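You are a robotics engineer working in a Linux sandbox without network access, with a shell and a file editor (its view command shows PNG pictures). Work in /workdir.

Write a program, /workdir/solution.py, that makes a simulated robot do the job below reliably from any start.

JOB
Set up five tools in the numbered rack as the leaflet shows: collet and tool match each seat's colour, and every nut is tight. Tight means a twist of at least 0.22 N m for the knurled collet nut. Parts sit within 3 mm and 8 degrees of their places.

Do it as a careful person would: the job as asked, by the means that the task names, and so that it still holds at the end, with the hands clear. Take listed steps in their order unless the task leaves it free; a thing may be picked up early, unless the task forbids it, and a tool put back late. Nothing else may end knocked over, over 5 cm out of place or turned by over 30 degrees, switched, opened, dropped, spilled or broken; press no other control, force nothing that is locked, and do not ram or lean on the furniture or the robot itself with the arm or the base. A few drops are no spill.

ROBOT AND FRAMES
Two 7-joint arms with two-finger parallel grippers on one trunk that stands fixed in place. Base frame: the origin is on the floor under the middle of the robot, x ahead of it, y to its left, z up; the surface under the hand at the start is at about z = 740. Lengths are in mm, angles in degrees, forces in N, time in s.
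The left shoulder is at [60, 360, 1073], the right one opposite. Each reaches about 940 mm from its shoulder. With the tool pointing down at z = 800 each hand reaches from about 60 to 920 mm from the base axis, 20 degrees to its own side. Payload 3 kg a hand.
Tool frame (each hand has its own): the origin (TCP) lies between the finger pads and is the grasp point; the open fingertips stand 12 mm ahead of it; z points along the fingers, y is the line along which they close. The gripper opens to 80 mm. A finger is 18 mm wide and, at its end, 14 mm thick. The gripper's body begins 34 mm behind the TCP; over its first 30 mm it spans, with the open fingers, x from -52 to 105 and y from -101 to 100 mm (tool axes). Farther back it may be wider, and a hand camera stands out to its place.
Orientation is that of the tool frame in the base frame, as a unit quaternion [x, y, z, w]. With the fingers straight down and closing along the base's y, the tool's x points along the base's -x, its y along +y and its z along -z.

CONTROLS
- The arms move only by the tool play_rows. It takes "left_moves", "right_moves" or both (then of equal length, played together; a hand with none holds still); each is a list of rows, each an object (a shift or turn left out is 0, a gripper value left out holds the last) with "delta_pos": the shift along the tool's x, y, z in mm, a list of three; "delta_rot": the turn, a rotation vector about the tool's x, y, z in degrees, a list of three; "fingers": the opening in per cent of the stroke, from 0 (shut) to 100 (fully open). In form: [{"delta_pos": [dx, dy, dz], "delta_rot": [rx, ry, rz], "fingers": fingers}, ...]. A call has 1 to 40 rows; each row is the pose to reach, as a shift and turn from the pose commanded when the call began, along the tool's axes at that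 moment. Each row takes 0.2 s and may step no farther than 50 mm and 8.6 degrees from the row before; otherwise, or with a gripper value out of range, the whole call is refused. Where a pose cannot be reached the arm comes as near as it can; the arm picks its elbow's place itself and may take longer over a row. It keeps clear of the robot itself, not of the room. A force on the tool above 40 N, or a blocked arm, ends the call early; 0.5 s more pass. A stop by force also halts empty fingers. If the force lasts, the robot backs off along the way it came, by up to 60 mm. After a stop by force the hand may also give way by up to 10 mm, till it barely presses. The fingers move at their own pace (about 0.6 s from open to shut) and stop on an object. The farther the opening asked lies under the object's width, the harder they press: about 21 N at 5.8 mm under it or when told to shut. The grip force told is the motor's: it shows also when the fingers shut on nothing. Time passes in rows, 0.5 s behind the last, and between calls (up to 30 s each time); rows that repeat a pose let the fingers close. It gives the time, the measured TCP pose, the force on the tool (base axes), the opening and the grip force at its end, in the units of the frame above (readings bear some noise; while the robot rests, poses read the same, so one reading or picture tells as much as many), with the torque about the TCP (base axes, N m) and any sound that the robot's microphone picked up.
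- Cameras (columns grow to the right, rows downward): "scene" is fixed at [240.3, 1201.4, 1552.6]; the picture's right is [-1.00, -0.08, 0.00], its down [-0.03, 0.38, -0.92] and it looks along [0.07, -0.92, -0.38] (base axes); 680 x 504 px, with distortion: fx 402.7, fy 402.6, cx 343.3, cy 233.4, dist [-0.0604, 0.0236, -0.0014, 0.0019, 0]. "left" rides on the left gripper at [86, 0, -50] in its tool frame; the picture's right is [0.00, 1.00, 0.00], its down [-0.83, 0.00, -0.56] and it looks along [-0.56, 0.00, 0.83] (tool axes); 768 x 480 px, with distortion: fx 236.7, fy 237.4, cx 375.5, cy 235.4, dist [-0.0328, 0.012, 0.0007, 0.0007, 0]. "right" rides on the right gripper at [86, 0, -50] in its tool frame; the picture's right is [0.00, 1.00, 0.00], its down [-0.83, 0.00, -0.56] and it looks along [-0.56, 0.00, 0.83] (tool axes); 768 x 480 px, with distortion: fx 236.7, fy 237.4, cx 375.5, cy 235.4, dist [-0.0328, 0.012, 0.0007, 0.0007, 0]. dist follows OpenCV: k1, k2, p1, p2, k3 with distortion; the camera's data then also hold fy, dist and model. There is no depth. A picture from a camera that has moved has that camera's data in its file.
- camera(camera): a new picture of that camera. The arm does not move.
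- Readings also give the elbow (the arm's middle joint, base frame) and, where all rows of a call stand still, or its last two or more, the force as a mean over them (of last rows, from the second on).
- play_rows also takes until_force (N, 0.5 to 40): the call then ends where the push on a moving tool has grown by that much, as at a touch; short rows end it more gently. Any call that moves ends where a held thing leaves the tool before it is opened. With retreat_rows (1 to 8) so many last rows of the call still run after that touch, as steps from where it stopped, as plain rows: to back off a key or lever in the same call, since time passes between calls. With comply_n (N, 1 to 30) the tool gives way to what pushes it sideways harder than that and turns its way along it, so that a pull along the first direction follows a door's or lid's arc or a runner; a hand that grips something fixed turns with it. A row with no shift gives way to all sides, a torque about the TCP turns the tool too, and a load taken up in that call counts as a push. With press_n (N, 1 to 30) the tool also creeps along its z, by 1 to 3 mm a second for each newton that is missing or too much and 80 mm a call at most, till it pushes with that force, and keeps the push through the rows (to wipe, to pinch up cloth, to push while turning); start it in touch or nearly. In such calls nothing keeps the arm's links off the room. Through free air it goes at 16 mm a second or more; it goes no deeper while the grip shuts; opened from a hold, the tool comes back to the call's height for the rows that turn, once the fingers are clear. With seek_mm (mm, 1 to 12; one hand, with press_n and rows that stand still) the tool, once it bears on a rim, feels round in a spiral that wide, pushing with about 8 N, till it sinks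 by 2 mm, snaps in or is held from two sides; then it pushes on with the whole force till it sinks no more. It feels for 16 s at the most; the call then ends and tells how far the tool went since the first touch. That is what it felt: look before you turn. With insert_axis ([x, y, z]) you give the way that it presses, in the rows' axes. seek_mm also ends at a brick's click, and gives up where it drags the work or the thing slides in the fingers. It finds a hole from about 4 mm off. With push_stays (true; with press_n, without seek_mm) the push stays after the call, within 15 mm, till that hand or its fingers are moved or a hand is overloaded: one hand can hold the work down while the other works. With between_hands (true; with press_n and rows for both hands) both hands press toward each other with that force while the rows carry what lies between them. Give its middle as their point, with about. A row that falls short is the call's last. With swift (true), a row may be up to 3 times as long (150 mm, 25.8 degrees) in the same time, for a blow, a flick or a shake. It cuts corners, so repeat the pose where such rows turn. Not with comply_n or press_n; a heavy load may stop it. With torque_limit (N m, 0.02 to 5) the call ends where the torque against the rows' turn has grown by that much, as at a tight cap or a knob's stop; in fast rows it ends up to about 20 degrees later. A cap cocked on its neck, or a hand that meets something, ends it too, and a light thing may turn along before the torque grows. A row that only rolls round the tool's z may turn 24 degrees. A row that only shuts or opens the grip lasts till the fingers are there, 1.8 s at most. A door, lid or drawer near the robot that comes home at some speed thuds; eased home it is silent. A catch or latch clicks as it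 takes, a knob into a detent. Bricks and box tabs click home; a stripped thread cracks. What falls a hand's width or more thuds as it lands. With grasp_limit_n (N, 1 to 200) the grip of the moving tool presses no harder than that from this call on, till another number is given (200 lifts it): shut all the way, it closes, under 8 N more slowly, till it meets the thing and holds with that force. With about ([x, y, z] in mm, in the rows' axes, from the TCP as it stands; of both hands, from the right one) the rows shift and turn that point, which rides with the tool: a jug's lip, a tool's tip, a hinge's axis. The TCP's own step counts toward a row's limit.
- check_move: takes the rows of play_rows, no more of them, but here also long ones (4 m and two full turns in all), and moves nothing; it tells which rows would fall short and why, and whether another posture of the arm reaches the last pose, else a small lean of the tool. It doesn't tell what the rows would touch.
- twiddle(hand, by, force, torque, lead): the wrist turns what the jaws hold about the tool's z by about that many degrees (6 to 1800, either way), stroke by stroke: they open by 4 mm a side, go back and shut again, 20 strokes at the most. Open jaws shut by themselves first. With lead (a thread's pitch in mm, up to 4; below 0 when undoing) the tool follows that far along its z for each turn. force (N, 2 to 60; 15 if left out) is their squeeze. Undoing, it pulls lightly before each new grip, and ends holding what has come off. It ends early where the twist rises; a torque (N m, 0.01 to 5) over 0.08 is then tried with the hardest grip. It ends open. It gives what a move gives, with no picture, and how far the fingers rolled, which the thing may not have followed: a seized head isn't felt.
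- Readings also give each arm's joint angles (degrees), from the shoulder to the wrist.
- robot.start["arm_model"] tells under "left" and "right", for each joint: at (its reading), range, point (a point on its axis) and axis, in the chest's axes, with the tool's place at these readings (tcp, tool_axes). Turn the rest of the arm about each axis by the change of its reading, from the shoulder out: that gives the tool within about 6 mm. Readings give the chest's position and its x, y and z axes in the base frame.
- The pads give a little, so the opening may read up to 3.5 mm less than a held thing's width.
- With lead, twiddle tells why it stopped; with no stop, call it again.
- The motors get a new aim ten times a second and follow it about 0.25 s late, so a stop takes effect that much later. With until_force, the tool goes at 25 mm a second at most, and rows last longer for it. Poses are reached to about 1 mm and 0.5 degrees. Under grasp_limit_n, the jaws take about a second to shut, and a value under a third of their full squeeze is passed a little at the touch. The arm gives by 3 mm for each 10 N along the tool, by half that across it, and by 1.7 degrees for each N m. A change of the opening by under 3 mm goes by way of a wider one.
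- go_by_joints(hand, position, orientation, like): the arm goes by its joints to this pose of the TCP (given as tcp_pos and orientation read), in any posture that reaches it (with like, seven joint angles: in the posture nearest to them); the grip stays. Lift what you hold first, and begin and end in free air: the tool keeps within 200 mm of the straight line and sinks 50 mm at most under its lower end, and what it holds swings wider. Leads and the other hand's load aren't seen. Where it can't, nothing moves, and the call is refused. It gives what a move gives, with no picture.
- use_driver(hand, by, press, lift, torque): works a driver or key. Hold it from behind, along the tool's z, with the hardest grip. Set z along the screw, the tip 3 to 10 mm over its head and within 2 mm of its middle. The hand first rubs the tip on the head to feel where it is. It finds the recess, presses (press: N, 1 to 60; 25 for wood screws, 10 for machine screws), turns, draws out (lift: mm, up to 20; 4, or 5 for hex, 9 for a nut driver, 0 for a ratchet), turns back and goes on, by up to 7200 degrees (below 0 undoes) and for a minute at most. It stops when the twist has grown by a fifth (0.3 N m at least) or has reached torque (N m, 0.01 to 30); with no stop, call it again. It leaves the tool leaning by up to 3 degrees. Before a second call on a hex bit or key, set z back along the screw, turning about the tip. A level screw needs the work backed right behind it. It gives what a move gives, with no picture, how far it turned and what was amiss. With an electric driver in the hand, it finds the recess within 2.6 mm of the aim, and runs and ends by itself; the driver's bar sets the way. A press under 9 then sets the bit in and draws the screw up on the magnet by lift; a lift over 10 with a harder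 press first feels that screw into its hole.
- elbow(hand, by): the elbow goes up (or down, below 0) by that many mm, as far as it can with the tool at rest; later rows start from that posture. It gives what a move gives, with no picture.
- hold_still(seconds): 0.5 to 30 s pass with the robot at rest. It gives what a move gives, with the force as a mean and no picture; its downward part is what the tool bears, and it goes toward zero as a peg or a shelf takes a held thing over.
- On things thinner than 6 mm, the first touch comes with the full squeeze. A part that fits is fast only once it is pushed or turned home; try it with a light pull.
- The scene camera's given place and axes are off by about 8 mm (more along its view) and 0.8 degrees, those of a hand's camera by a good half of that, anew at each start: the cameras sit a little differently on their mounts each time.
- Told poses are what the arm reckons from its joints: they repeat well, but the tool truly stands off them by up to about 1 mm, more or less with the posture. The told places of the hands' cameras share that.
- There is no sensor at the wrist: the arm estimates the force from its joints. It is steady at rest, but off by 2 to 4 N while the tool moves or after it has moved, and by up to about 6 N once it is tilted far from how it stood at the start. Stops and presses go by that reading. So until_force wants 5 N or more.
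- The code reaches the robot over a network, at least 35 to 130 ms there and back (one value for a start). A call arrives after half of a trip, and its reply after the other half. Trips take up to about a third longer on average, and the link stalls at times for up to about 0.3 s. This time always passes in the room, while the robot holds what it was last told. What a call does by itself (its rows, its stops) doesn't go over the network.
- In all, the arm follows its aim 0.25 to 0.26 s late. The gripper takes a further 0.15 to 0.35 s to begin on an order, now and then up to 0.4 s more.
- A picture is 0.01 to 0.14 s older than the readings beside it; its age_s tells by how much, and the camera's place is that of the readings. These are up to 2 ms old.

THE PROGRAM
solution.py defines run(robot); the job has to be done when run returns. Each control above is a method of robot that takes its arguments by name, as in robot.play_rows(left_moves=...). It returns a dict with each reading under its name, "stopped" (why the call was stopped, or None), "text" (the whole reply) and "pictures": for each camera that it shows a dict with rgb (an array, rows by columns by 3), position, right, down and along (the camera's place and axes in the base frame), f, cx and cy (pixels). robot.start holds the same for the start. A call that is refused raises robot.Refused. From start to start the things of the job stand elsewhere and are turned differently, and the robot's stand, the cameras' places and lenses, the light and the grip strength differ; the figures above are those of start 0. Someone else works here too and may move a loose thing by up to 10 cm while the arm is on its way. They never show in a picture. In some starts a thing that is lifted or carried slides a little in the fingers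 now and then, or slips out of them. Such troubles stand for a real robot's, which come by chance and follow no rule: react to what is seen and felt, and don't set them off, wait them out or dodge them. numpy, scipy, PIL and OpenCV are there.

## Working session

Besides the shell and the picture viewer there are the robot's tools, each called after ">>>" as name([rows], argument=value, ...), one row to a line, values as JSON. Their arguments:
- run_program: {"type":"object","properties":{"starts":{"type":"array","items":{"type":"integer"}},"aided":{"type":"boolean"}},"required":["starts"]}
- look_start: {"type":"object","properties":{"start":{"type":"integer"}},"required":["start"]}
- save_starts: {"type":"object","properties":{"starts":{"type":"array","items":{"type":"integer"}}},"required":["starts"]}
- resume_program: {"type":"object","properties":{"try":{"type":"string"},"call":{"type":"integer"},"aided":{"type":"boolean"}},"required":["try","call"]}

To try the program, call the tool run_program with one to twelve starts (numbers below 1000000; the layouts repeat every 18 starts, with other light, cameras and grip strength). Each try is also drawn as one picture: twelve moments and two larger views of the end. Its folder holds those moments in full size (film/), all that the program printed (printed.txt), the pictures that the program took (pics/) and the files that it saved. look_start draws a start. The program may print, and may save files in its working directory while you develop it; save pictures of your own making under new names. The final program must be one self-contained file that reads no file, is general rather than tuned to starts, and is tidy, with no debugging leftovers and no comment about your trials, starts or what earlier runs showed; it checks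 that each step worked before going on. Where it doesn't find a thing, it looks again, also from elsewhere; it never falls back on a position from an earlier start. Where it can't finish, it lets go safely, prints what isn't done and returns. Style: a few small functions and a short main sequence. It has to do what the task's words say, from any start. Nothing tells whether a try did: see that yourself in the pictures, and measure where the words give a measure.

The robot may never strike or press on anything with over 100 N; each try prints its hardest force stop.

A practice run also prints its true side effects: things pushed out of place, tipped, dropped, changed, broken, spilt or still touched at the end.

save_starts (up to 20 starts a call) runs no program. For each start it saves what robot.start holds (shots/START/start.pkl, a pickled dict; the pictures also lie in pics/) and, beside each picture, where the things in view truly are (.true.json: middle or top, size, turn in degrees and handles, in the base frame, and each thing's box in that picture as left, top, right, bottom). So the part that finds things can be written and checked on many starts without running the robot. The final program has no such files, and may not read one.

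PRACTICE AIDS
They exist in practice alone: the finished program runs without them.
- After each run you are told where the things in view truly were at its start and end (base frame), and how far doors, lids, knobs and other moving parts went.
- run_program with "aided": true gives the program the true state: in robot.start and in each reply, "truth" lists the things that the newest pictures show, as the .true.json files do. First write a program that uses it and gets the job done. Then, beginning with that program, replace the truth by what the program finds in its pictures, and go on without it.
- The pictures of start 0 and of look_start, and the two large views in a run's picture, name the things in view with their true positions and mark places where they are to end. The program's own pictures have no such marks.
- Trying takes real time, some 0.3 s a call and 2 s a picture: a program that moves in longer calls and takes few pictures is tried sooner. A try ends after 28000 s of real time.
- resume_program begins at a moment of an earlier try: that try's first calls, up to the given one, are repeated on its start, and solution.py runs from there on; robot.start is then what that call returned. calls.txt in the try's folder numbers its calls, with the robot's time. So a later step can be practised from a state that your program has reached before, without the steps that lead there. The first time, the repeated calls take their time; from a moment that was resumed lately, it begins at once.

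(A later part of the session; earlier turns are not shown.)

```bash
cd /workdir; ls; wc -l src/*; cat build.sh drops.sh; cat src/a_head.py src/b_shapes.py src/c_view.py
```

```text
build.sh
crop.py
dev
drops.sh
drp.py
ed.py
ep.py
lg.sh
mont.py
pics
pm.py
runs
seg.sh
shots
sm.sh
solution.py
src
start0
tab.py
v
   60 src/a_head.py
  136 src/b_shapes.py
   91 src/c_view.py
  242 src/d_fixtures.py
   92 src/e_parts.py
  275 src/f_arm.py
  169 src/g_plan.py
  152 src/h_look.py
  305 src/i_job.py
 1522 total
#!/bin/bash
# build.sh final | build.sh dev [try call nsteps [experiment.py]]
cd /workdir
if [ "$1" = final ]; then cat src/*.py | grep -v '# DEV' > solution.py
else { cat src/*.py dev/wrap.py; if [ -n "$2" ]; then echo "RESUME = ('$2', $3, $4)"; [ -n "$5" ] && cat $5; else echo "RESUME = None"; fi; } > solution.py; fi
python -c "exec(open('solution.py').read())" && wc -l solution.py
#!/bin/bash
# drops.sh P_HOLDER P_SMALL : dev build with deliberate drops
cd /workdir; ./build.sh dev $3 $4 $5 $6; { echo "P_HOLDER, P_SMALL = $1, $2"; cat dev/drops.py; } >> solution.py; python -c "exec(open('solution.py').read())"
"""Set up five tools in the numbered rack: holders, then collets, then tools, then nuts, done up tight.

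Lengths are in mm and angles in degrees; places are in the base frame unless said otherwise.
"""
import contextlib
import functools
import itertools
from dataclasses import dataclass, replace

import cv2
import numpy as np
from scipy import ndimage
from scipy.optimize import approx_fprime, least_squares
from scipy.spatial import cKDTree
from scipy.spatial.transform import Rotation, Slerp

X, Y, Z = np.eye(3)
TABLE = 740.0


# ---------------------------------------------------------------- geometry

def norm(v):
    return np.linalg.norm(v, axis=-1)


def unit(v):
    return v / np.maximum(norm(v), 1e-9)[..., None]


def turn(axis, degrees):
    return Rotation.from_rotvec(np.multiply.outer(np.radians(degrees), axis)).as_matrix()


def rotvec(matrix):
    return np.degrees(Rotation.from_matrix(matrix).as_rotvec())


def down(yaw=0.0, pitch=0.0):
    """Tool axes with the fingers down; a positive pitch leans the fingers toward the camera's side."""
    return turn(Z, yaw) @ np.diag([-1.0, 1.0, -1.0]) @ turn(Y, pitch)


def lattice(xs, ys, zs):
    return np.stack(np.meshgrid(xs, ys, zs, indexing="ij"), -1).astype(float)


def circle(radius, count):
    angles = np.arange(count) * 2 * np.pi / count
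    return radius * np.c_[np.cos(angles), np.sin(angles), np.zeros(count)]


def frames(axes, toward):
    """Frames, as rows, with z along the axes and x as near to a given way as can be."""
    side = unit(np.cross(axes, toward))
    return np.stack([np.cross(side, axes), side, axes], -2)


def disc(radius):
    return np.uint8(np.hypot(*np.ogrid[-radius:radius + 1, -radius:radius + 1]) < radius + 0.5)


# ---------------------------------------------------------------- what the things look like

WOOD = np.array([0.60, 0.46, 0.34])
SHANKS = {"red": 8, "yellow": 6, "green": 12, "blue": 7, "white": 10}
FLUTES = {"red": "mirror", "yellow": "mirror", "green": "mirror", "blue": "black", "white": "black"}
MATERIALS = [*SHANKS, "steel", "slate", "black", "wood", "mirror"]
RACK_TOP = TABLE + 72
SEATS = lattice([0], np.arange(2, -3, -1) * 74, [0]).reshape(-1, 3)  # from the middle of the rack's top
LABELS = SEATS + [-32.8, 21.5, 0]
RANDOM = np.random.default_rng(0)


@dataclass
class Fit:
    """How a part goes into its place."""
    home: float  # the height of its middle over the rack's top
    rim: float  # how far above that it first can meet something
    rest: float  # how far above that it rests till it is turned
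    slack: float  # how much higher than meant it may be let go


class Shape:
    """A turned part. Its profile runs from the bottom round the outside into the bore: (height, radius, material)."""

    def __init__(self, name, profile, mark, rests, fit):
        self.name, self.profile, self.fit = name, profile, fit
        self.mark = mark  # its most telling patch: material, height, size
        self.rests = rests  # the tilts at which it can lie
        self.heights, self.radii = np.array([row[:2] for row in profile], float).T
        self.half = self.heights.max()
        self.cloud = self.surface(2.0)[0]

    def surface(self, step):
        points, labels = [], []
        for (h0, r0, _), (h1, r1, material) in itertools.pairwise(self.profile):
            for h, r in np.linspace((h0, r0), (h1, r1), int(np.hypot(h1 - h0, r1 - r0) / step) + 2):
                points.append(circle(r, int(2 * np.pi * r / step) + 1) + h * Z)
                labels += [MATERIALS.index(material)] * len(points[-1])
        return np.vstack(points), np.array(labels)

    def depth(self, axes):
        """How far below its middle the part reaches."""
        up = np.clip(axes[..., 2:], -1, 1)
        return (self.radii * np.sqrt(1 - up ** 2) - self.heights * up).max(-1)

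    def sketches(self):
        """The sketches for every 6 degrees between the part's axis and the line of sight."""
        cell = norm(self.cloud).max() / 70
        points, labels = self.surface(cell / 2)
        rings = [circle(radius, 300) + height * Z for height, radius in zip(self.heights, self.radii)]
        flanks = [points[points[:, 1] == 0] @ turn(Z, angle) for angle in (90, -90)]
        sides = (sketch(points, labels, np.vstack(rings + flanks), angle, cell) for angle in range(0, 181, 6))
        return [np.array(column) for column in zip(*sides)]


def sketch(points, labels, curves, angle, cell):
    """What shows of a surface from one side: patches and their materials, edges with their normals and materials."""
    def cells(places):
        return tuple((np.rint(places @ frame[:, :2] / cell).astype(int) + 80).T)

    def spread(weights, pairs):
        total = np.cumsum(weights * (np.arange(161) >= 80))
        rows, columns = np.divmod(np.searchsorted(total, (np.arange(pairs) + RANDOM.random(pairs)) / pairs * total[-1]), 161)
        return np.tile(rows, 2), np.tile(columns, 2)

    def mirrored(vectors):
        return np.float32(vectors * np.repeat([[1, 1, 1], [1, -1, 1]], len(vectors) // 2, 0))

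    frame = turn(Y, angle)
    order = np.argsort(points @ frame[:, 2])
    nearest = np.full((161, 161), -1)
    nearest[cells(points[order])] = order
    image, depth = np.where(nearest < 0, -1, labels[nearest]), np.where(nearest < 0, -99, points[nearest] @ frame[:, 2])
    normals, share, rim = np.zeros(image.shape + (3,)), np.zeros(image.shape), np.zeros(image.shape, bool)
    for label in np.unique(image)[1:]:
        patch = ndimage.binary_opening(image == label)
        slope = np.stack(np.gradient(cv2.GaussianBlur(patch.astype(float), None, 2)), -1)
        normals[patch] = -unit(slope[patch]) @ frame.T[:2]
        rim |= patch & ~ndimage.binary_erosion(patch)
        share[patch] = 3 if MATERIALS[label] in SHANKS else 0.5 if MATERIALS[label] == "mirror" else 1
    inner, edge = spread(share * ~rim, 24), spread(share * rim, 52)
    curves = curves[curves @ frame[:, 2] > ndimage.minimum_filter(depth, 3)[cells(curves)] - cell]
    edges = curves[cKDTree(curves @ frame[:, :2] / cell + 80).query(np.transpose(edge) + normals[edge] @ frame[:, :2] / 2)[1]]
    return mirrored(points[nearest[inner]]), image[inner], mirrored(edges), mirrored(normals[edge]), image[edge]


def collet_shape(colour):
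    bore = SHANKS[colour] / 2 + 0.2
    profile = [(-10, 0, ""), (-10, bore, "black"), (-16, bore, "black"), (-16, 6.5, "mirror"), (7, 9.5, "mirror"),
               (8, 8.8, "mirror"), (16, 8.8, colour), (16, bore, colour), (0, bore, "black"), (0, 0, "black")]
    return Shape(f"{colour} collet", profile, (colour, 14, 7), (0, 83, 180), Fit(50, 22, 0, 6))


def tool_shape(colour):
    radius, flutes = SHANKS[colour] / 2, FLUTES[colour]
    profile = [(-37.5, 0, ""), (-37.5, radius, "mirror"), (-1, radius, "mirror"), (9, radius, colour),
               (12, radius, "mirror"), (36, radius, flutes), (37.5, 0, flutes)]
    return Shape(f"{colour} tool", profile, (colour, 4, 4), (90,), Fit(71.5, 32, 0, 14))


HOLDER = Shape("holder", [(-61, 0, ""), (-61, 4, "black"), (-56, 5.2, "black"), (-53, 3, "black"), (-46, 3, "black"),
                          (-46, 7.5, "black"), (-43, 8.2, "black"), (6.5, 15.9, "steel"), (6.5, 23, "black"),
                          (24.5, 23, "black"), (24.5, 12, "black"), (48.5, 12, "black"), (61.5, 12.4, "mirror"),
                          (61.5, 10, "black"), (40, 7, "black"), (40, 0, "black")],
               ("black", 20, 14), (0, 15, 76, 90, 180), Fit(-5, 73, 7, 18))
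NUT = Shape("nut", [(6, 0, ""), (6, 12, "black"), (-12, 12, "black"), (-12, 17, "steel"), (9, 17, "mirror"),
                    (12, 14.5, "mirror"), (12, 6.8, "steel"), (7, 6.8, "black"), (7, 0, "black")],
            ("steel", 12, 11), (0, 90, 180), Fit(58, 62.5, 4.5, 5))
COLLETS = {colour: collet_shape(colour) for colour in SHANKS}
TOOLS = {colour: tool_shape(colour) for colour in SHANKS}


@dataclass(eq=False)
class Part:
    shape: Shape
    middle: np.ndarray
    axis: np.ndarray
    score: float = 1.0

    def at(self, height):
        return self.middle + height * self.axis

    def above(self, rise):
        return replace(self, middle=self.middle + rise * Z)

    def cloud(self):
        return self.middle + self.shape.cloud @ frames(self.axis, X + 0.1 * Y)

    def core(self):
        """Points along the axis and the part's radius at each."""
        heights = np.linspace(-0.7, 0.7, 9) * self.shape.half
        cloud = self.shape.cloud
        return self.at(heights[:, None]), np.array([norm(cloud[abs(cloud[:, 2] - h) < 2, :2]).max() for h in heights])


# ---------------------------------------------------------------- pictures

class View:
    """A hand camera's picture, corrected for its mount and its colour cast, with each pixel's likely material."""

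    def __init__(self, picture, mount, gain):
        self.picture = picture
        self.remount(mount)
        log = np.log(picture["rgb"] * gain + 0.02).astype(np.float32)
        looks = materials(cv2.GaussianBlur(log, None, 0.6))
        self.tones = np.uint8((50 * log + 200).clip(0, 255))  # 50 steps to a factor of e
        self.materials = np.uint8(255 * np.vstack([looks[material] for material in MATERIALS]))
        self.clear = np.zeros(log.shape[:2], np.uint8)  # where the gripper hides nothing
        self.clear[3:285, 3:-3] = 1

    def remount(self, mount):
        told = np.array([self.picture[axis] for axis in ("right", "down", "along")]).T
        self.axes = told @ turn(mount[3:], 1)
        self.eye = self.picture["position"] + told @ mount[:3]

    def unmask(self, palm, *fingers):
        """Open the view between and beside the fingers, given by their points, down to the edge of the palm."""
        self.clear[3:int(self.pixels(palm)[0, 1]), 3:-3] = 1
        for finger in fingers:
            cv2.fillConvexPoly(self.clear, cv2.convexHull(np.int32(self.pixels(finger).round())), 0)

    def pixels(self, points):
        f, fy, cx, cy = (float(self.picture[name]) for name in ("f", "fy", "cx", "cy"))
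        k1, k2, p1, p2, k3 = map(float, self.picture["dist"])
        local = (np.float32(points) - np.float32(self.eye)) @ np.float32(self.axes)
        depth = np.maximum(local[..., 2], 1)
        x, y = local[..., 0] / depth, local[..., 1] / depth
        r = np.minimum(x * x + y * y, 5)
        scale = 1 + r * (k1 + r * (k2 + r * k3)) + 2 * (p1 * y + p2 * x)
        return np.stack([f * (x * scale + p2 * r) + cx, fy * (y * scale + p1 * r) + cy], -1)

    def log_colour(self, pixels):
        return sample(self.tones, pixels) / np.float32(50)

    def looks_like(self, material, pixels):
        """How much pixels look like a material, given by its name or by a number for each pixel."""
        number = MATERIALS.index(material) if isinstance(material, str) else material
        return sample(self.materials, pixels + np.float32(np.multiply.outer(number, [0, len(self.tones)]))) / np.float32(255)


def materials(log):
    """How much each pixel looks like each material, from 0 to 1."""
    def over(value, limit, softness=0.05):
        return 0.5 + 0.5 * np.tanh((value - limit) / (2 * softness))

    light = np.exp(log).mean(2)
    redness, blueness = log[..., 0] - log[..., 1], log[..., 2] - log[..., 1]
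    grey = over(0.19, np.hypot(redness - 0.05, blueness + 0.04), 0.02)
    wood = over(0.2, np.hypot(redness - 0.3, blueness + 0.38), 0.02) * over(light, 0.11, 0.015)
    lit, area = (cv2.GaussianBlur(image, None, 25) + 0.02 for image in (wood * light / 0.48, wood))
    light = light / (lit / area) ** 0.8  # the wood nearby tells how deep the shade is
    return {"red": over(redness, 0.6) * over(blueness, -0.5) * over(light, 0.12, 0.02),
            "yellow": over(-0.75, blueness) * over(0.42, redness, 0.02) * over(light, 0.2, 0.02),
            "green": over(-0.12, redness) * over(-0.2, blueness),
            "blue": over(-0.1, redness) * over(blueness, 0.17),
            "white": grey * over(light, 0.42),
            "steel": grey * over(light, 0.27, 0.03),
            "slate": grey * over(0.45, light, 0.03),
            "mirror": 0.5 + 0.5 * grey * over(light, 0.2, 0.03),
            "black": over(0.22, light, 0.025),
            "wood": wood}


def colour_gain(pictures):
    """The gain per colour that gives the bench's wood its usual look."""
    return WOOD / np.median(np.vstack([picture["rgb"][:285:4, ::4].reshape(-1, 3) for picture in pictures]), 0)


def sample(image, pixels):
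    """Bilinear values of an image at any array of pixel places; 0 outside it."""
    flat = pixels.reshape(-1, 2)
    padded = np.pad(flat, ((0, -len(flat) % 512), (0, 0))).reshape(-1, 512, 2)
    values = cv2.remap(image, padded, None, cv2.INTER_LINEAR).reshape((-1,) + image.shape[2:])
    return values[:len(flat)].reshape(pixels.shape[:-1] + image.shape[2:])


def fused(views, material, points):
    """How much points in space look like a material, trusting most the views from right above them."""
    total, weights = 0, 1e-3
    for view in views:
        pixels = view.pixels(points)
        weight = sample(view.clear, pixels) * unit(np.float32(view.eye - points))[..., 2] ** 8
        total, weights = total + weight * view.looks_like(material, pixels), weights + weight
    return total / weights
```

```bash
cd /workdir; cat src/d_fixtures.py src/e_parts.py
```

```text
# ---------------------------------------------------------------- finding the fixtures

@dataclass
class Fixture:
    """A thing that stands flat on the bench: the middle of its top and its turn."""
    top: np.ndarray
    yaw: float

    def at(self, points):
        return self.top + points @ turn(Z, self.yaw).T


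def outline(half_x, half_y):
    along = np.linspace(-0.95, 0.95, 8)
    corners = np.vstack([lattice(along, [-1, 1], [0]).reshape(-1, 3), lattice([-1, 1], along, [0]).reshape(-1, 3)])
    return corners * [half_x, half_y, 0]


def rectangle(material, half_x, half_y):
    """Marks of a rectangle: its material lies just inside of its outline, and not just outside."""
    return [(material, outline(half_x + d, half_y + d), -np.sign(d) / 2) for d in (-7, -2, 2, 7)]


def find_fixture(views, height, marks, near=None):
    """Where marks (material, points, weight) on a level face fit the views best, and how well."""
    corner, cell = np.array([200.0, -700.0]), 2.0
    plane = lattice(corner[0] + cell * np.arange(500), corner[1] + cell * np.arange(700), [height])[:, :, 0]
    maps = {material: fused(views, material, plane) for material in {mark[0] for mark in marks}}
    best = (0, near or Fixture(np.array([650, 0, height]), 0.0))
    rounds = [((30, 30), 2, 3, 0.5)] if near else [((300, 560), 8, 30, 3), ((12, 90), 2, 3, 0.5)]
    for reach, step, swing, notch in rounds + [((4, 4), 0.5, 1, 0.2)]:
        found = best[1]
        tops = found.top + lattice(*(np.arange(-r, r, step) for r in reach), [0]).reshape(-1, 3)
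        for yaw in found.yaw + np.arange(-swing, swing + notch, notch):
            score = 0
            for material, points, weight in marks:
                cells = np.float32((tops[:, None, :2] + (points @ turn(Z, yaw).T)[:, :2] - corner) / cell)
                score = score + weight * sample(maps[material], cells[..., ::-1]).mean(1)
            if score.max() > best[0]:
                best = (score.max(), Fixture(tops[score.argmax()], yaw))
    return best


def find_rack(views, near=None):
    marks = [(colour, LABELS, 1) for colour in SHANKS if colour != "white"]
    marks += [(colour, LABELS - 37 * Y, -1) for colour in SHANKS if colour != "white"]
    beyond = lattice([-25, 0, 25], [-240, -220, 220, 240], [0]).reshape(-1, 3)
    marks += [("yellow", np.vstack([SEATS - 21 * Y, SEATS + 21 * Y]), 1), ("white", LABELS - 37 * Y, 1), ("steel", beyond, -1)]
    return find_fixture(views, RACK_TOP, marks + 3 * rectangle("steel", 42, 190), near)


def find_leaflet(views):
    """The middle of the leaflet's foot."""
    foot = lattice([0], np.linspace(-205, 205, 42), [0]).reshape(-1, 3)
    inner, outer = (lattice([6, 12], np.r_[ends, -ends], [0]).reshape(-1, 3) for ends in np.array([[190, 200, 208], [213, 221, 231]]))
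    marks = [("wood", foot + d * X, -np.sign(d) / 2) for d in (-9, -2, 2, 9)]
    return find_fixture(views, TABLE, marks + [("wood", inner, -0.6), ("wood", outer, 0.6), ("steel", foot + 130 * X, 0.5)])


def read_labels(views, rack):
    """The colour of each seat's label."""
    window = rack.at(LABELS[:, None] + lattice(range(-12, 13, 3), range(-15, 16, 3), [0]).reshape(-1, 3))
    looks = {colour: fused(views, colour, window).mean(1) * (colour != "white") for colour in SHANKS}
    return max(itertools.permutations(SHANKS), key=lambda order: sum(looks[c][i] for i, c in enumerate(order)))


def label_sightings(views, rack, colours, reach):
    """The middle of each coloured label in each view that shows all of it: (view, label number, pixel)."""
    window = lattice(np.arange(-7 - reach, 7.1 + reach, 0.5), np.arange(-10 - reach, 10.1 + reach, 0.5), [0])
    for view, (number, colour) in itertools.product(views, enumerate(colours)):
        points = rack.at(LABELS[number] + window.reshape(-1, 3))
        pixels = view.pixels(points)
        weight = view.looks_like(colour, pixels) ** 2
        steep = unit(view.eye - points[0])[2] > 0.55
        if colour != "white" and steep and sample(view.clear, pixels).min() > 0.9 and 500 < weight.sum() < 1500:
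            yield view, number, view.pixels(weight @ points / weight.sum())


def calibrate(views, rack, colours):
    """How a camera really sits on its mount, and where it then sees the rack, from the rack's labels."""
    def apply(guess):
        for view in views:
            view.remount(guess[:6])
        return Fixture(rack.top + np.r_[guess[6:8], 0], rack.yaw + guess[8])

    def misses(guess):
        labels = apply(guess).at(LABELS)
        errors = [(view.pixels(labels[number]) - pixel) / 0.4 for view, number, pixel in sightings]
        return np.r_[np.ravel(errors), guess / spread]

    spread = np.array([8, 8, 8, 0.8, 0.8, 0.8, 20, 20, 2])
    guess = np.zeros(9)
    for reach in (9, 4, 3):
        sightings = list(label_sightings(views, apply(guess), colours, reach))
        guess = least_squares(misses, guess, lambda g: approx_fprime(g, misses, spread / 100), loss="soft_l1").x
    calibrate.info = (len(sightings), np.std(misses(guess)[:-9]) * 0.4, np.sqrt(np.diag(np.linalg.inv((lambda J: J.T @ J)(approx_fprime(guess, misses, spread / 100))))))  # DEV
    return guess[:6], apply(guess)


def grown(relief, margin):
    """A map of heights with all things wider by a margin."""
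    return cv2.dilate(relief, disc(round(margin / Bench.CELL)))


def depth_into(relief, points):
    """How deep sets of points reach into a map of heights."""
    return (relief[Bench.cells(points)] - points[..., 2]).max(-1)


class Bench:
    """The fixtures and the loose parts on the bench, with a map of how high things reach."""
    CORNER, CELL = np.array([150.0, -800.0]), 2.0
    GRID = lattice(CORNER[0] + CELL * np.arange(500), CORNER[1] + CELL * np.arange(820), [TABLE])[:, :, 0]

    def __init__(self):
        self.rack = self.stand = self.block = self.leaflet = self.last_seen = None
        self.loose, self.seated, self.mirages, self.fumbles = [], [], [], []
        self.solid = self.footing = np.float32(self.GRID[..., 2])
        self.clutter = self.solid + 130

    def note_fixtures(self, views):
        """Map the rack and what stands round it; a thing that doesn't show stays where it was last seen."""
        def seen(found, least, known):
            print("fixture", found)  # DEV
            return found[1] if found[0] > least else known

        self.stand = seen(find_fixture(views, TABLE + 18, rectangle("slate", 119, 47)), 0.5 if self.stand else -1, self.stand)
        self.block = seen(find_fixture(views, RACK_TOP, rectangle("blue", 104, 74.5)), 0.3, self.block)
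        self.leaflet = seen(find_leaflet(views), 0.9, self.leaflet)
        self.solid = np.float32(self.GRID[..., 2])
        self.add(self.rack, 43, 191, -66)
        self.add(self.rack, 28, 191)
        self.add(self.rack, 13, 215, -60)
        for end in self.rack.at(np.outer([-184, 184], Y)):
            self.add(Fixture(end, self.rack.yaw), 43, 7)
        self.add(self.rack, 9, 175, 7)
        self.add(self.stand, 120, 48)
        if self.block:
            self.add(self.block, 105, 75.5)
        if self.leaflet:
            self.add(Fixture(self.leaflet.at(146 * X), self.leaflet.yaw), 150, 216, 260, slope=np.tan(np.radians(60)))
        self.footing = self.solid  # as yet without the edges of the rack's top, under which the fingers can reach
        self.add(self.rack, 43, 191)

    def add(self, fixture, half_x, half_y, height=0, slope=0):
        local = (self.GRID - fixture.top) @ turn(Z, fixture.yaw)
        inside = (abs(local[..., :2]) <= [half_x, half_y]).all(2)
        self.solid = np.maximum(self.solid, np.float32(inside * (fixture.top[2] + height + slope * local[..., 0])))

    @classmethod
    def cells(cls, points):
        return tuple(((points[..., i] - cls.CORNER[i]) / cls.CELL + 0.5).astype(int).clip(0, cls.GRID.shape[i] - 1) for i in (0, 1))

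    def area(self):
        return np.array([275, self.rack.top[1] - 620]), np.array([990, self.rack.top[1] + 530])

    def stack(self, seat):
        return [part for part in self.seated if norm((part.middle - seat)[:2]) < 20]

    def unseat(self, part):
        self.seated.remove(part)
        self.last_seen = part.middle

    def lacks(self, shape):
        return (len(SEATS) if shape in (HOLDER, NUT) else 1) - sum(part.shape is shape for part in self.seated)

    def rules_out(self, part):
        """Whether a sighting is too faint, is one of the rack's labels, hangs in the air or is inside of something."""
        low = part.middle[2] - part.shape.depth(part.axis)
        in_stand = part.shape in TOOLS.values() and part.axis[2] > 0.99
        if in_stand:
            return part.score < 0.4 or self.floor(part.middle) != self.stand.top[2]
        least = 0.48 if part.shape in (HOLDER, TOOLS["white"]) else 0.54
        label = norm(self.rack.at(LABELS) - part.at(part.shape.mark[1])).min() < 20
        buried = np.median(self.footing[self.cells(part.cloud())] - part.cloud()[:, 2]) > 0
        afloat = self.floor(part.cloud()).max() < low - 8
        return part.score < least + 0.07 * (low > RACK_TOP - 8) + 0.08 * label or buried or afloat or any(
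            overlap(part, other) for other in self.seated)

    def credit(self, part):
        """How far a sighting is to be believed: less at an odd tilt, and for each time that it came to nothing."""
        denials = sum(other.shape is part.shape and norm(other.middle - part.middle) < 10 for other in self.mirages)
        aslant = abs(np.degrees(np.arccos(part.axis[2].clip(-1, 1))) - (0, *part.shape.rests)).min() > 8
        usual = 0.1 if part.shape is HOLDER else 0 if part.axis[2] < 0.999 else 0.15 if part.shape in TOOLS.values() else 0.03
        return part.score + usual - 0.04 * aslant - 0.12 * denials

    def doubt(self, part):
        self.mirages.append(part)
        self.last_seen = part.middle

    def floor(self, points):
        return self.solid[self.cells(points)]

    def relief(self, without=(), under_rack=False):
        heights = np.maximum(self.footing if under_rack else self.solid, self.clutter)
        for part in self.loose + self.seated:
            if part not in without:
                cloud = part.cloud()
                np.maximum.at(heights, self.cells(cloud), np.float32(cloud[:, 2]))
        return heights

    def note_clutter(self, views):
        """Whatever else hides the wood from every side is taken to stand there."""
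        self.clutter[:] = TABLE
        standing = ~ndimage.binary_dilation(self.relief() > TABLE, disc(8))
        for height in range(4, 61, 8):
            points = self.GRID[standing] + height * Z
            bare = [sample(v.clear, p) * (v.looks_like("wood", p) + v.looks_like("yellow", p))
                    for v in views for p in [v.pixels(points)]]
            standing[standing] = np.max(bare, 0) < 0.6
            standing = ndimage.binary_opening(standing, disc(1))
            self.clutter[ndimage.binary_dilation(standing, disc(2))] = TABLE + height + 6

    def way_out(self, points):
        """A short shift along the bench after which no fixture is right above some points."""
        solid = grown(self.solid, 2)
        for shifts in (circle(distance, 24) for distance in range(0, 90, 4)):
            if (free := depth_into(solid, points + shifts[:, None]) < 25).any():
                return 1.5 * shifts[free][(shifts[free] @ shifts[free].sum(0)).argmax()]
        return np.zeros(3)

    def open_ways(self, start, end):
        """Level ways between two places, first those that keep a load best off the fixtures and the bench's edges."""
        low, high = self.area()
        rim = ((self.GRID[..., :2] < low + 40) | (self.GRID[..., :2] > high)).any(2)
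        risk = 0.06 + cv2.GaussianBlur(np.float32(rim | (self.solid > TABLE)), None, 20)
        steps = np.vstack([np.zeros(3), circle(75, 12), circle(150, 12)])
        corners = np.array([[start, start + a, end + b, end] for a in steps for b in steps])
        corners[..., 2] = min(start[2], end[2])
        legs = np.linspace(corners[:, :-1], corners[:, 1:], 20, endpoint=False, axis=2)
        costs = (risk[self.cells(legs)].mean(2) * norm(np.diff(corners, axis=1))).sum(1)
        return legs[costs.argsort()].reshape(len(costs), -1, 3)

    def best_views(self, views, point, count=4):
        """The nearest views that have a free line of sight to a point."""
        def shows(view):
            line = np.linspace(point + 12 * Z, view.eye, 60)
            return sample(view.clear, view.pixels(point + circle(9, 4))).min() > 0.9 and all(line[:, 2] > self.floor(line))

        return sorted(filter(shows, views), key=lambda view: norm(view.eye - point))[:count]


# ---------------------------------------------------------------- finding the parts

def likeness(shape, views, middles, axes):
    """How well the views show a part in each of many poses, from about 0 to 1."""
    total, weights = 0, 1e-9
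    for view in views:
        sight = view.eye - middles
        angle = np.degrees(np.arccos(np.clip(np.sum(unit(sight) * axes, 1), -1, 1)))
        patches, paints, edges, normals, rims = (column[np.rint(angle / 6).astype(int)] for column in shape.sketches)
        frame, origin = np.float32(frames(axes, sight)), np.float32(middles[:, None])
        across = normals * np.float32(1.5 * norm(sight) / view.picture["f"]).clip(shape.radii.max() / 12)[:, None, None]
        on, inside, outside = (view.pixels(origin + p @ frame) for p in (patches, edges - across, edges + across))
        contrast = np.tanh(norm(view.log_colour(inside) - view.log_colour(outside)) / 0.6)
        polarity = view.looks_like(rims, inside) - view.looks_like(rims, outside)
        seen_on, seen_edge = sample(view.clear, on), sample(view.clear, outside)
        trust = (150 / norm(sight)) ** 2
        total = total + trust * (0.3 * (seen_on * view.looks_like(paints, on)).mean(1)
                                 + (seen_edge * (0.35 * contrast + 0.35 * polarity)).mean(1))
        weights = weights + trust * np.maximum(0.3 * seen_on.mean(1) + 0.7 * seen_edge.mean(1), 0.5)
    return total / weights


def fit(shape, views, middles, axes, settle, shift=3.0, swing=8.0, rounds=9):
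    """The best pose near some guesses; settle() turns any poses into ones that the part can really have."""
    for shrink in 0.7 ** np.arange(rounds):
        middles, axes = settle(middles, axes)
        scores = likeness(shape, views, middles, axes)
        best = np.argsort(-scores)[:8]
        part = Part(shape, middles[best[0]], axes[best[0]], scores[best[0]])
        if part.score < 0.4 - 0.25 * shrink:
            break
        kept = np.resize(best, 96 if swing else 40)
        noise = RANDOM.normal(size=(2, len(kept), 3)) * shrink
        noise[:, :len(best)] = 0
        middles, axes = middles[kept] + shift * noise[0], unit(axes[kept] + np.radians(swing) * noise[1])
    return part


def search(shape, views, bench, area, level, tilts, seeds=40):
    """Likely poses of parts that rest at a level within an area, given by its low and high corner."""
    material, height, size = shape.mark
    ground = lattice(*(np.arange(low, high, 3) for low, high in zip(*area)), [level])[:, :, 0]
    axes = np.vstack([circle(np.sin(t), int(1 + 23.9 * np.sin(t))) + np.cos(t) * Z for t in np.radians(tilts)])
    lifts = np.unique(np.rint((shape.depth(axes) + height * axes[:, 2]) / 4) * 4)
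    marks = ndimage.gaussian_filter(np.max([fused(views, material, ground + lift * Z) for lift in lifts], 0), size / 6)
    promise = (marks - ndimage.grey_opening(marks, (1, 2 * size))).clip(None, marks - ndimage.grey_opening(marks, (2 * size, 1)))
    promise *= abs(bench.floor(ground) - level - 4) < 11
    offsets = lattice(*[np.linspace(-0.6, 0.6, 3 if len(axes) > 1 else 7) * size] * 2, [0]).reshape(-1, 1, 3)
    found = []
    while len(found) < seeds and promise.max() > 0.06:
        seed = ground[np.unravel_index(promise.argmax(), promise.shape)]
        promise[norm(ground - seed) < 1.6 * size] = 0
        if near := bench.best_views(views, seed + lifts[0] * Z):
            guesses = (seed + offsets - height * axes).reshape(-1, 3), np.tile(axes, (len(offsets), 1))
            found.append(fit(shape, near, *guesses, resting(shape, level), swing=8 * (len(axes) > 1)))
    return found


def refit(part, views, reach=6):
    """A resting part's pose as close views show it."""
    shape, swing = part.shape, 6 * (abs(part.axis[2]) < 0.999)
    middles = part.middle + lattice(*[np.arange(-reach, reach + 1, 1.5)] * 2, [0]).reshape(-1, 3)
    settle = resting(shape, part.middle[2] - shape.depth(part.axis))
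    part = fit(shape, views, middles, np.tile(part.axis, (len(middles), 1)), settle, 1.5, swing)
    return centred(part, views, lattice(*[np.linspace(-1.5, 1.5, 13)] * 2, [0]).reshape(-1, 3))


def centred(part, views, shifts):
    """The part at the middle of those shifts that the views support best."""
    scores = likeness(part.shape, views, part.middle + shifts, np.tile(part.axis, (len(shifts), 1)))
    weights = (scores - scores.max() + 0.04).clip(0)
    return replace(part, middle=part.middle + weights @ shifts / weights.sum(), score=scores.max())


def resting(shape, level):
    return lambda middles, axes: (np.c_[middles[:, :2], level + shape.depth(axes)], axes)


def distinct(parts, bench):
    """The likeliest parts that don't claim the same room, no more of a shape than are lacking."""
    kept = []
    for part in sorted(parts, key=bench.credit, reverse=True):
        if sum(other.shape is part.shape for other in kept) < bench.lacks(part.shape) and not any(overlap(part, other) for other in kept):
            kept.append(part)
    return kept


def overlap(one, other):
    (a, a_radii), (b, b_radii) = one.core(), other.core()
    return (norm(a[:, None] - b) < 0.55 * (a_radii[:, None] + b_radii)).any()
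```

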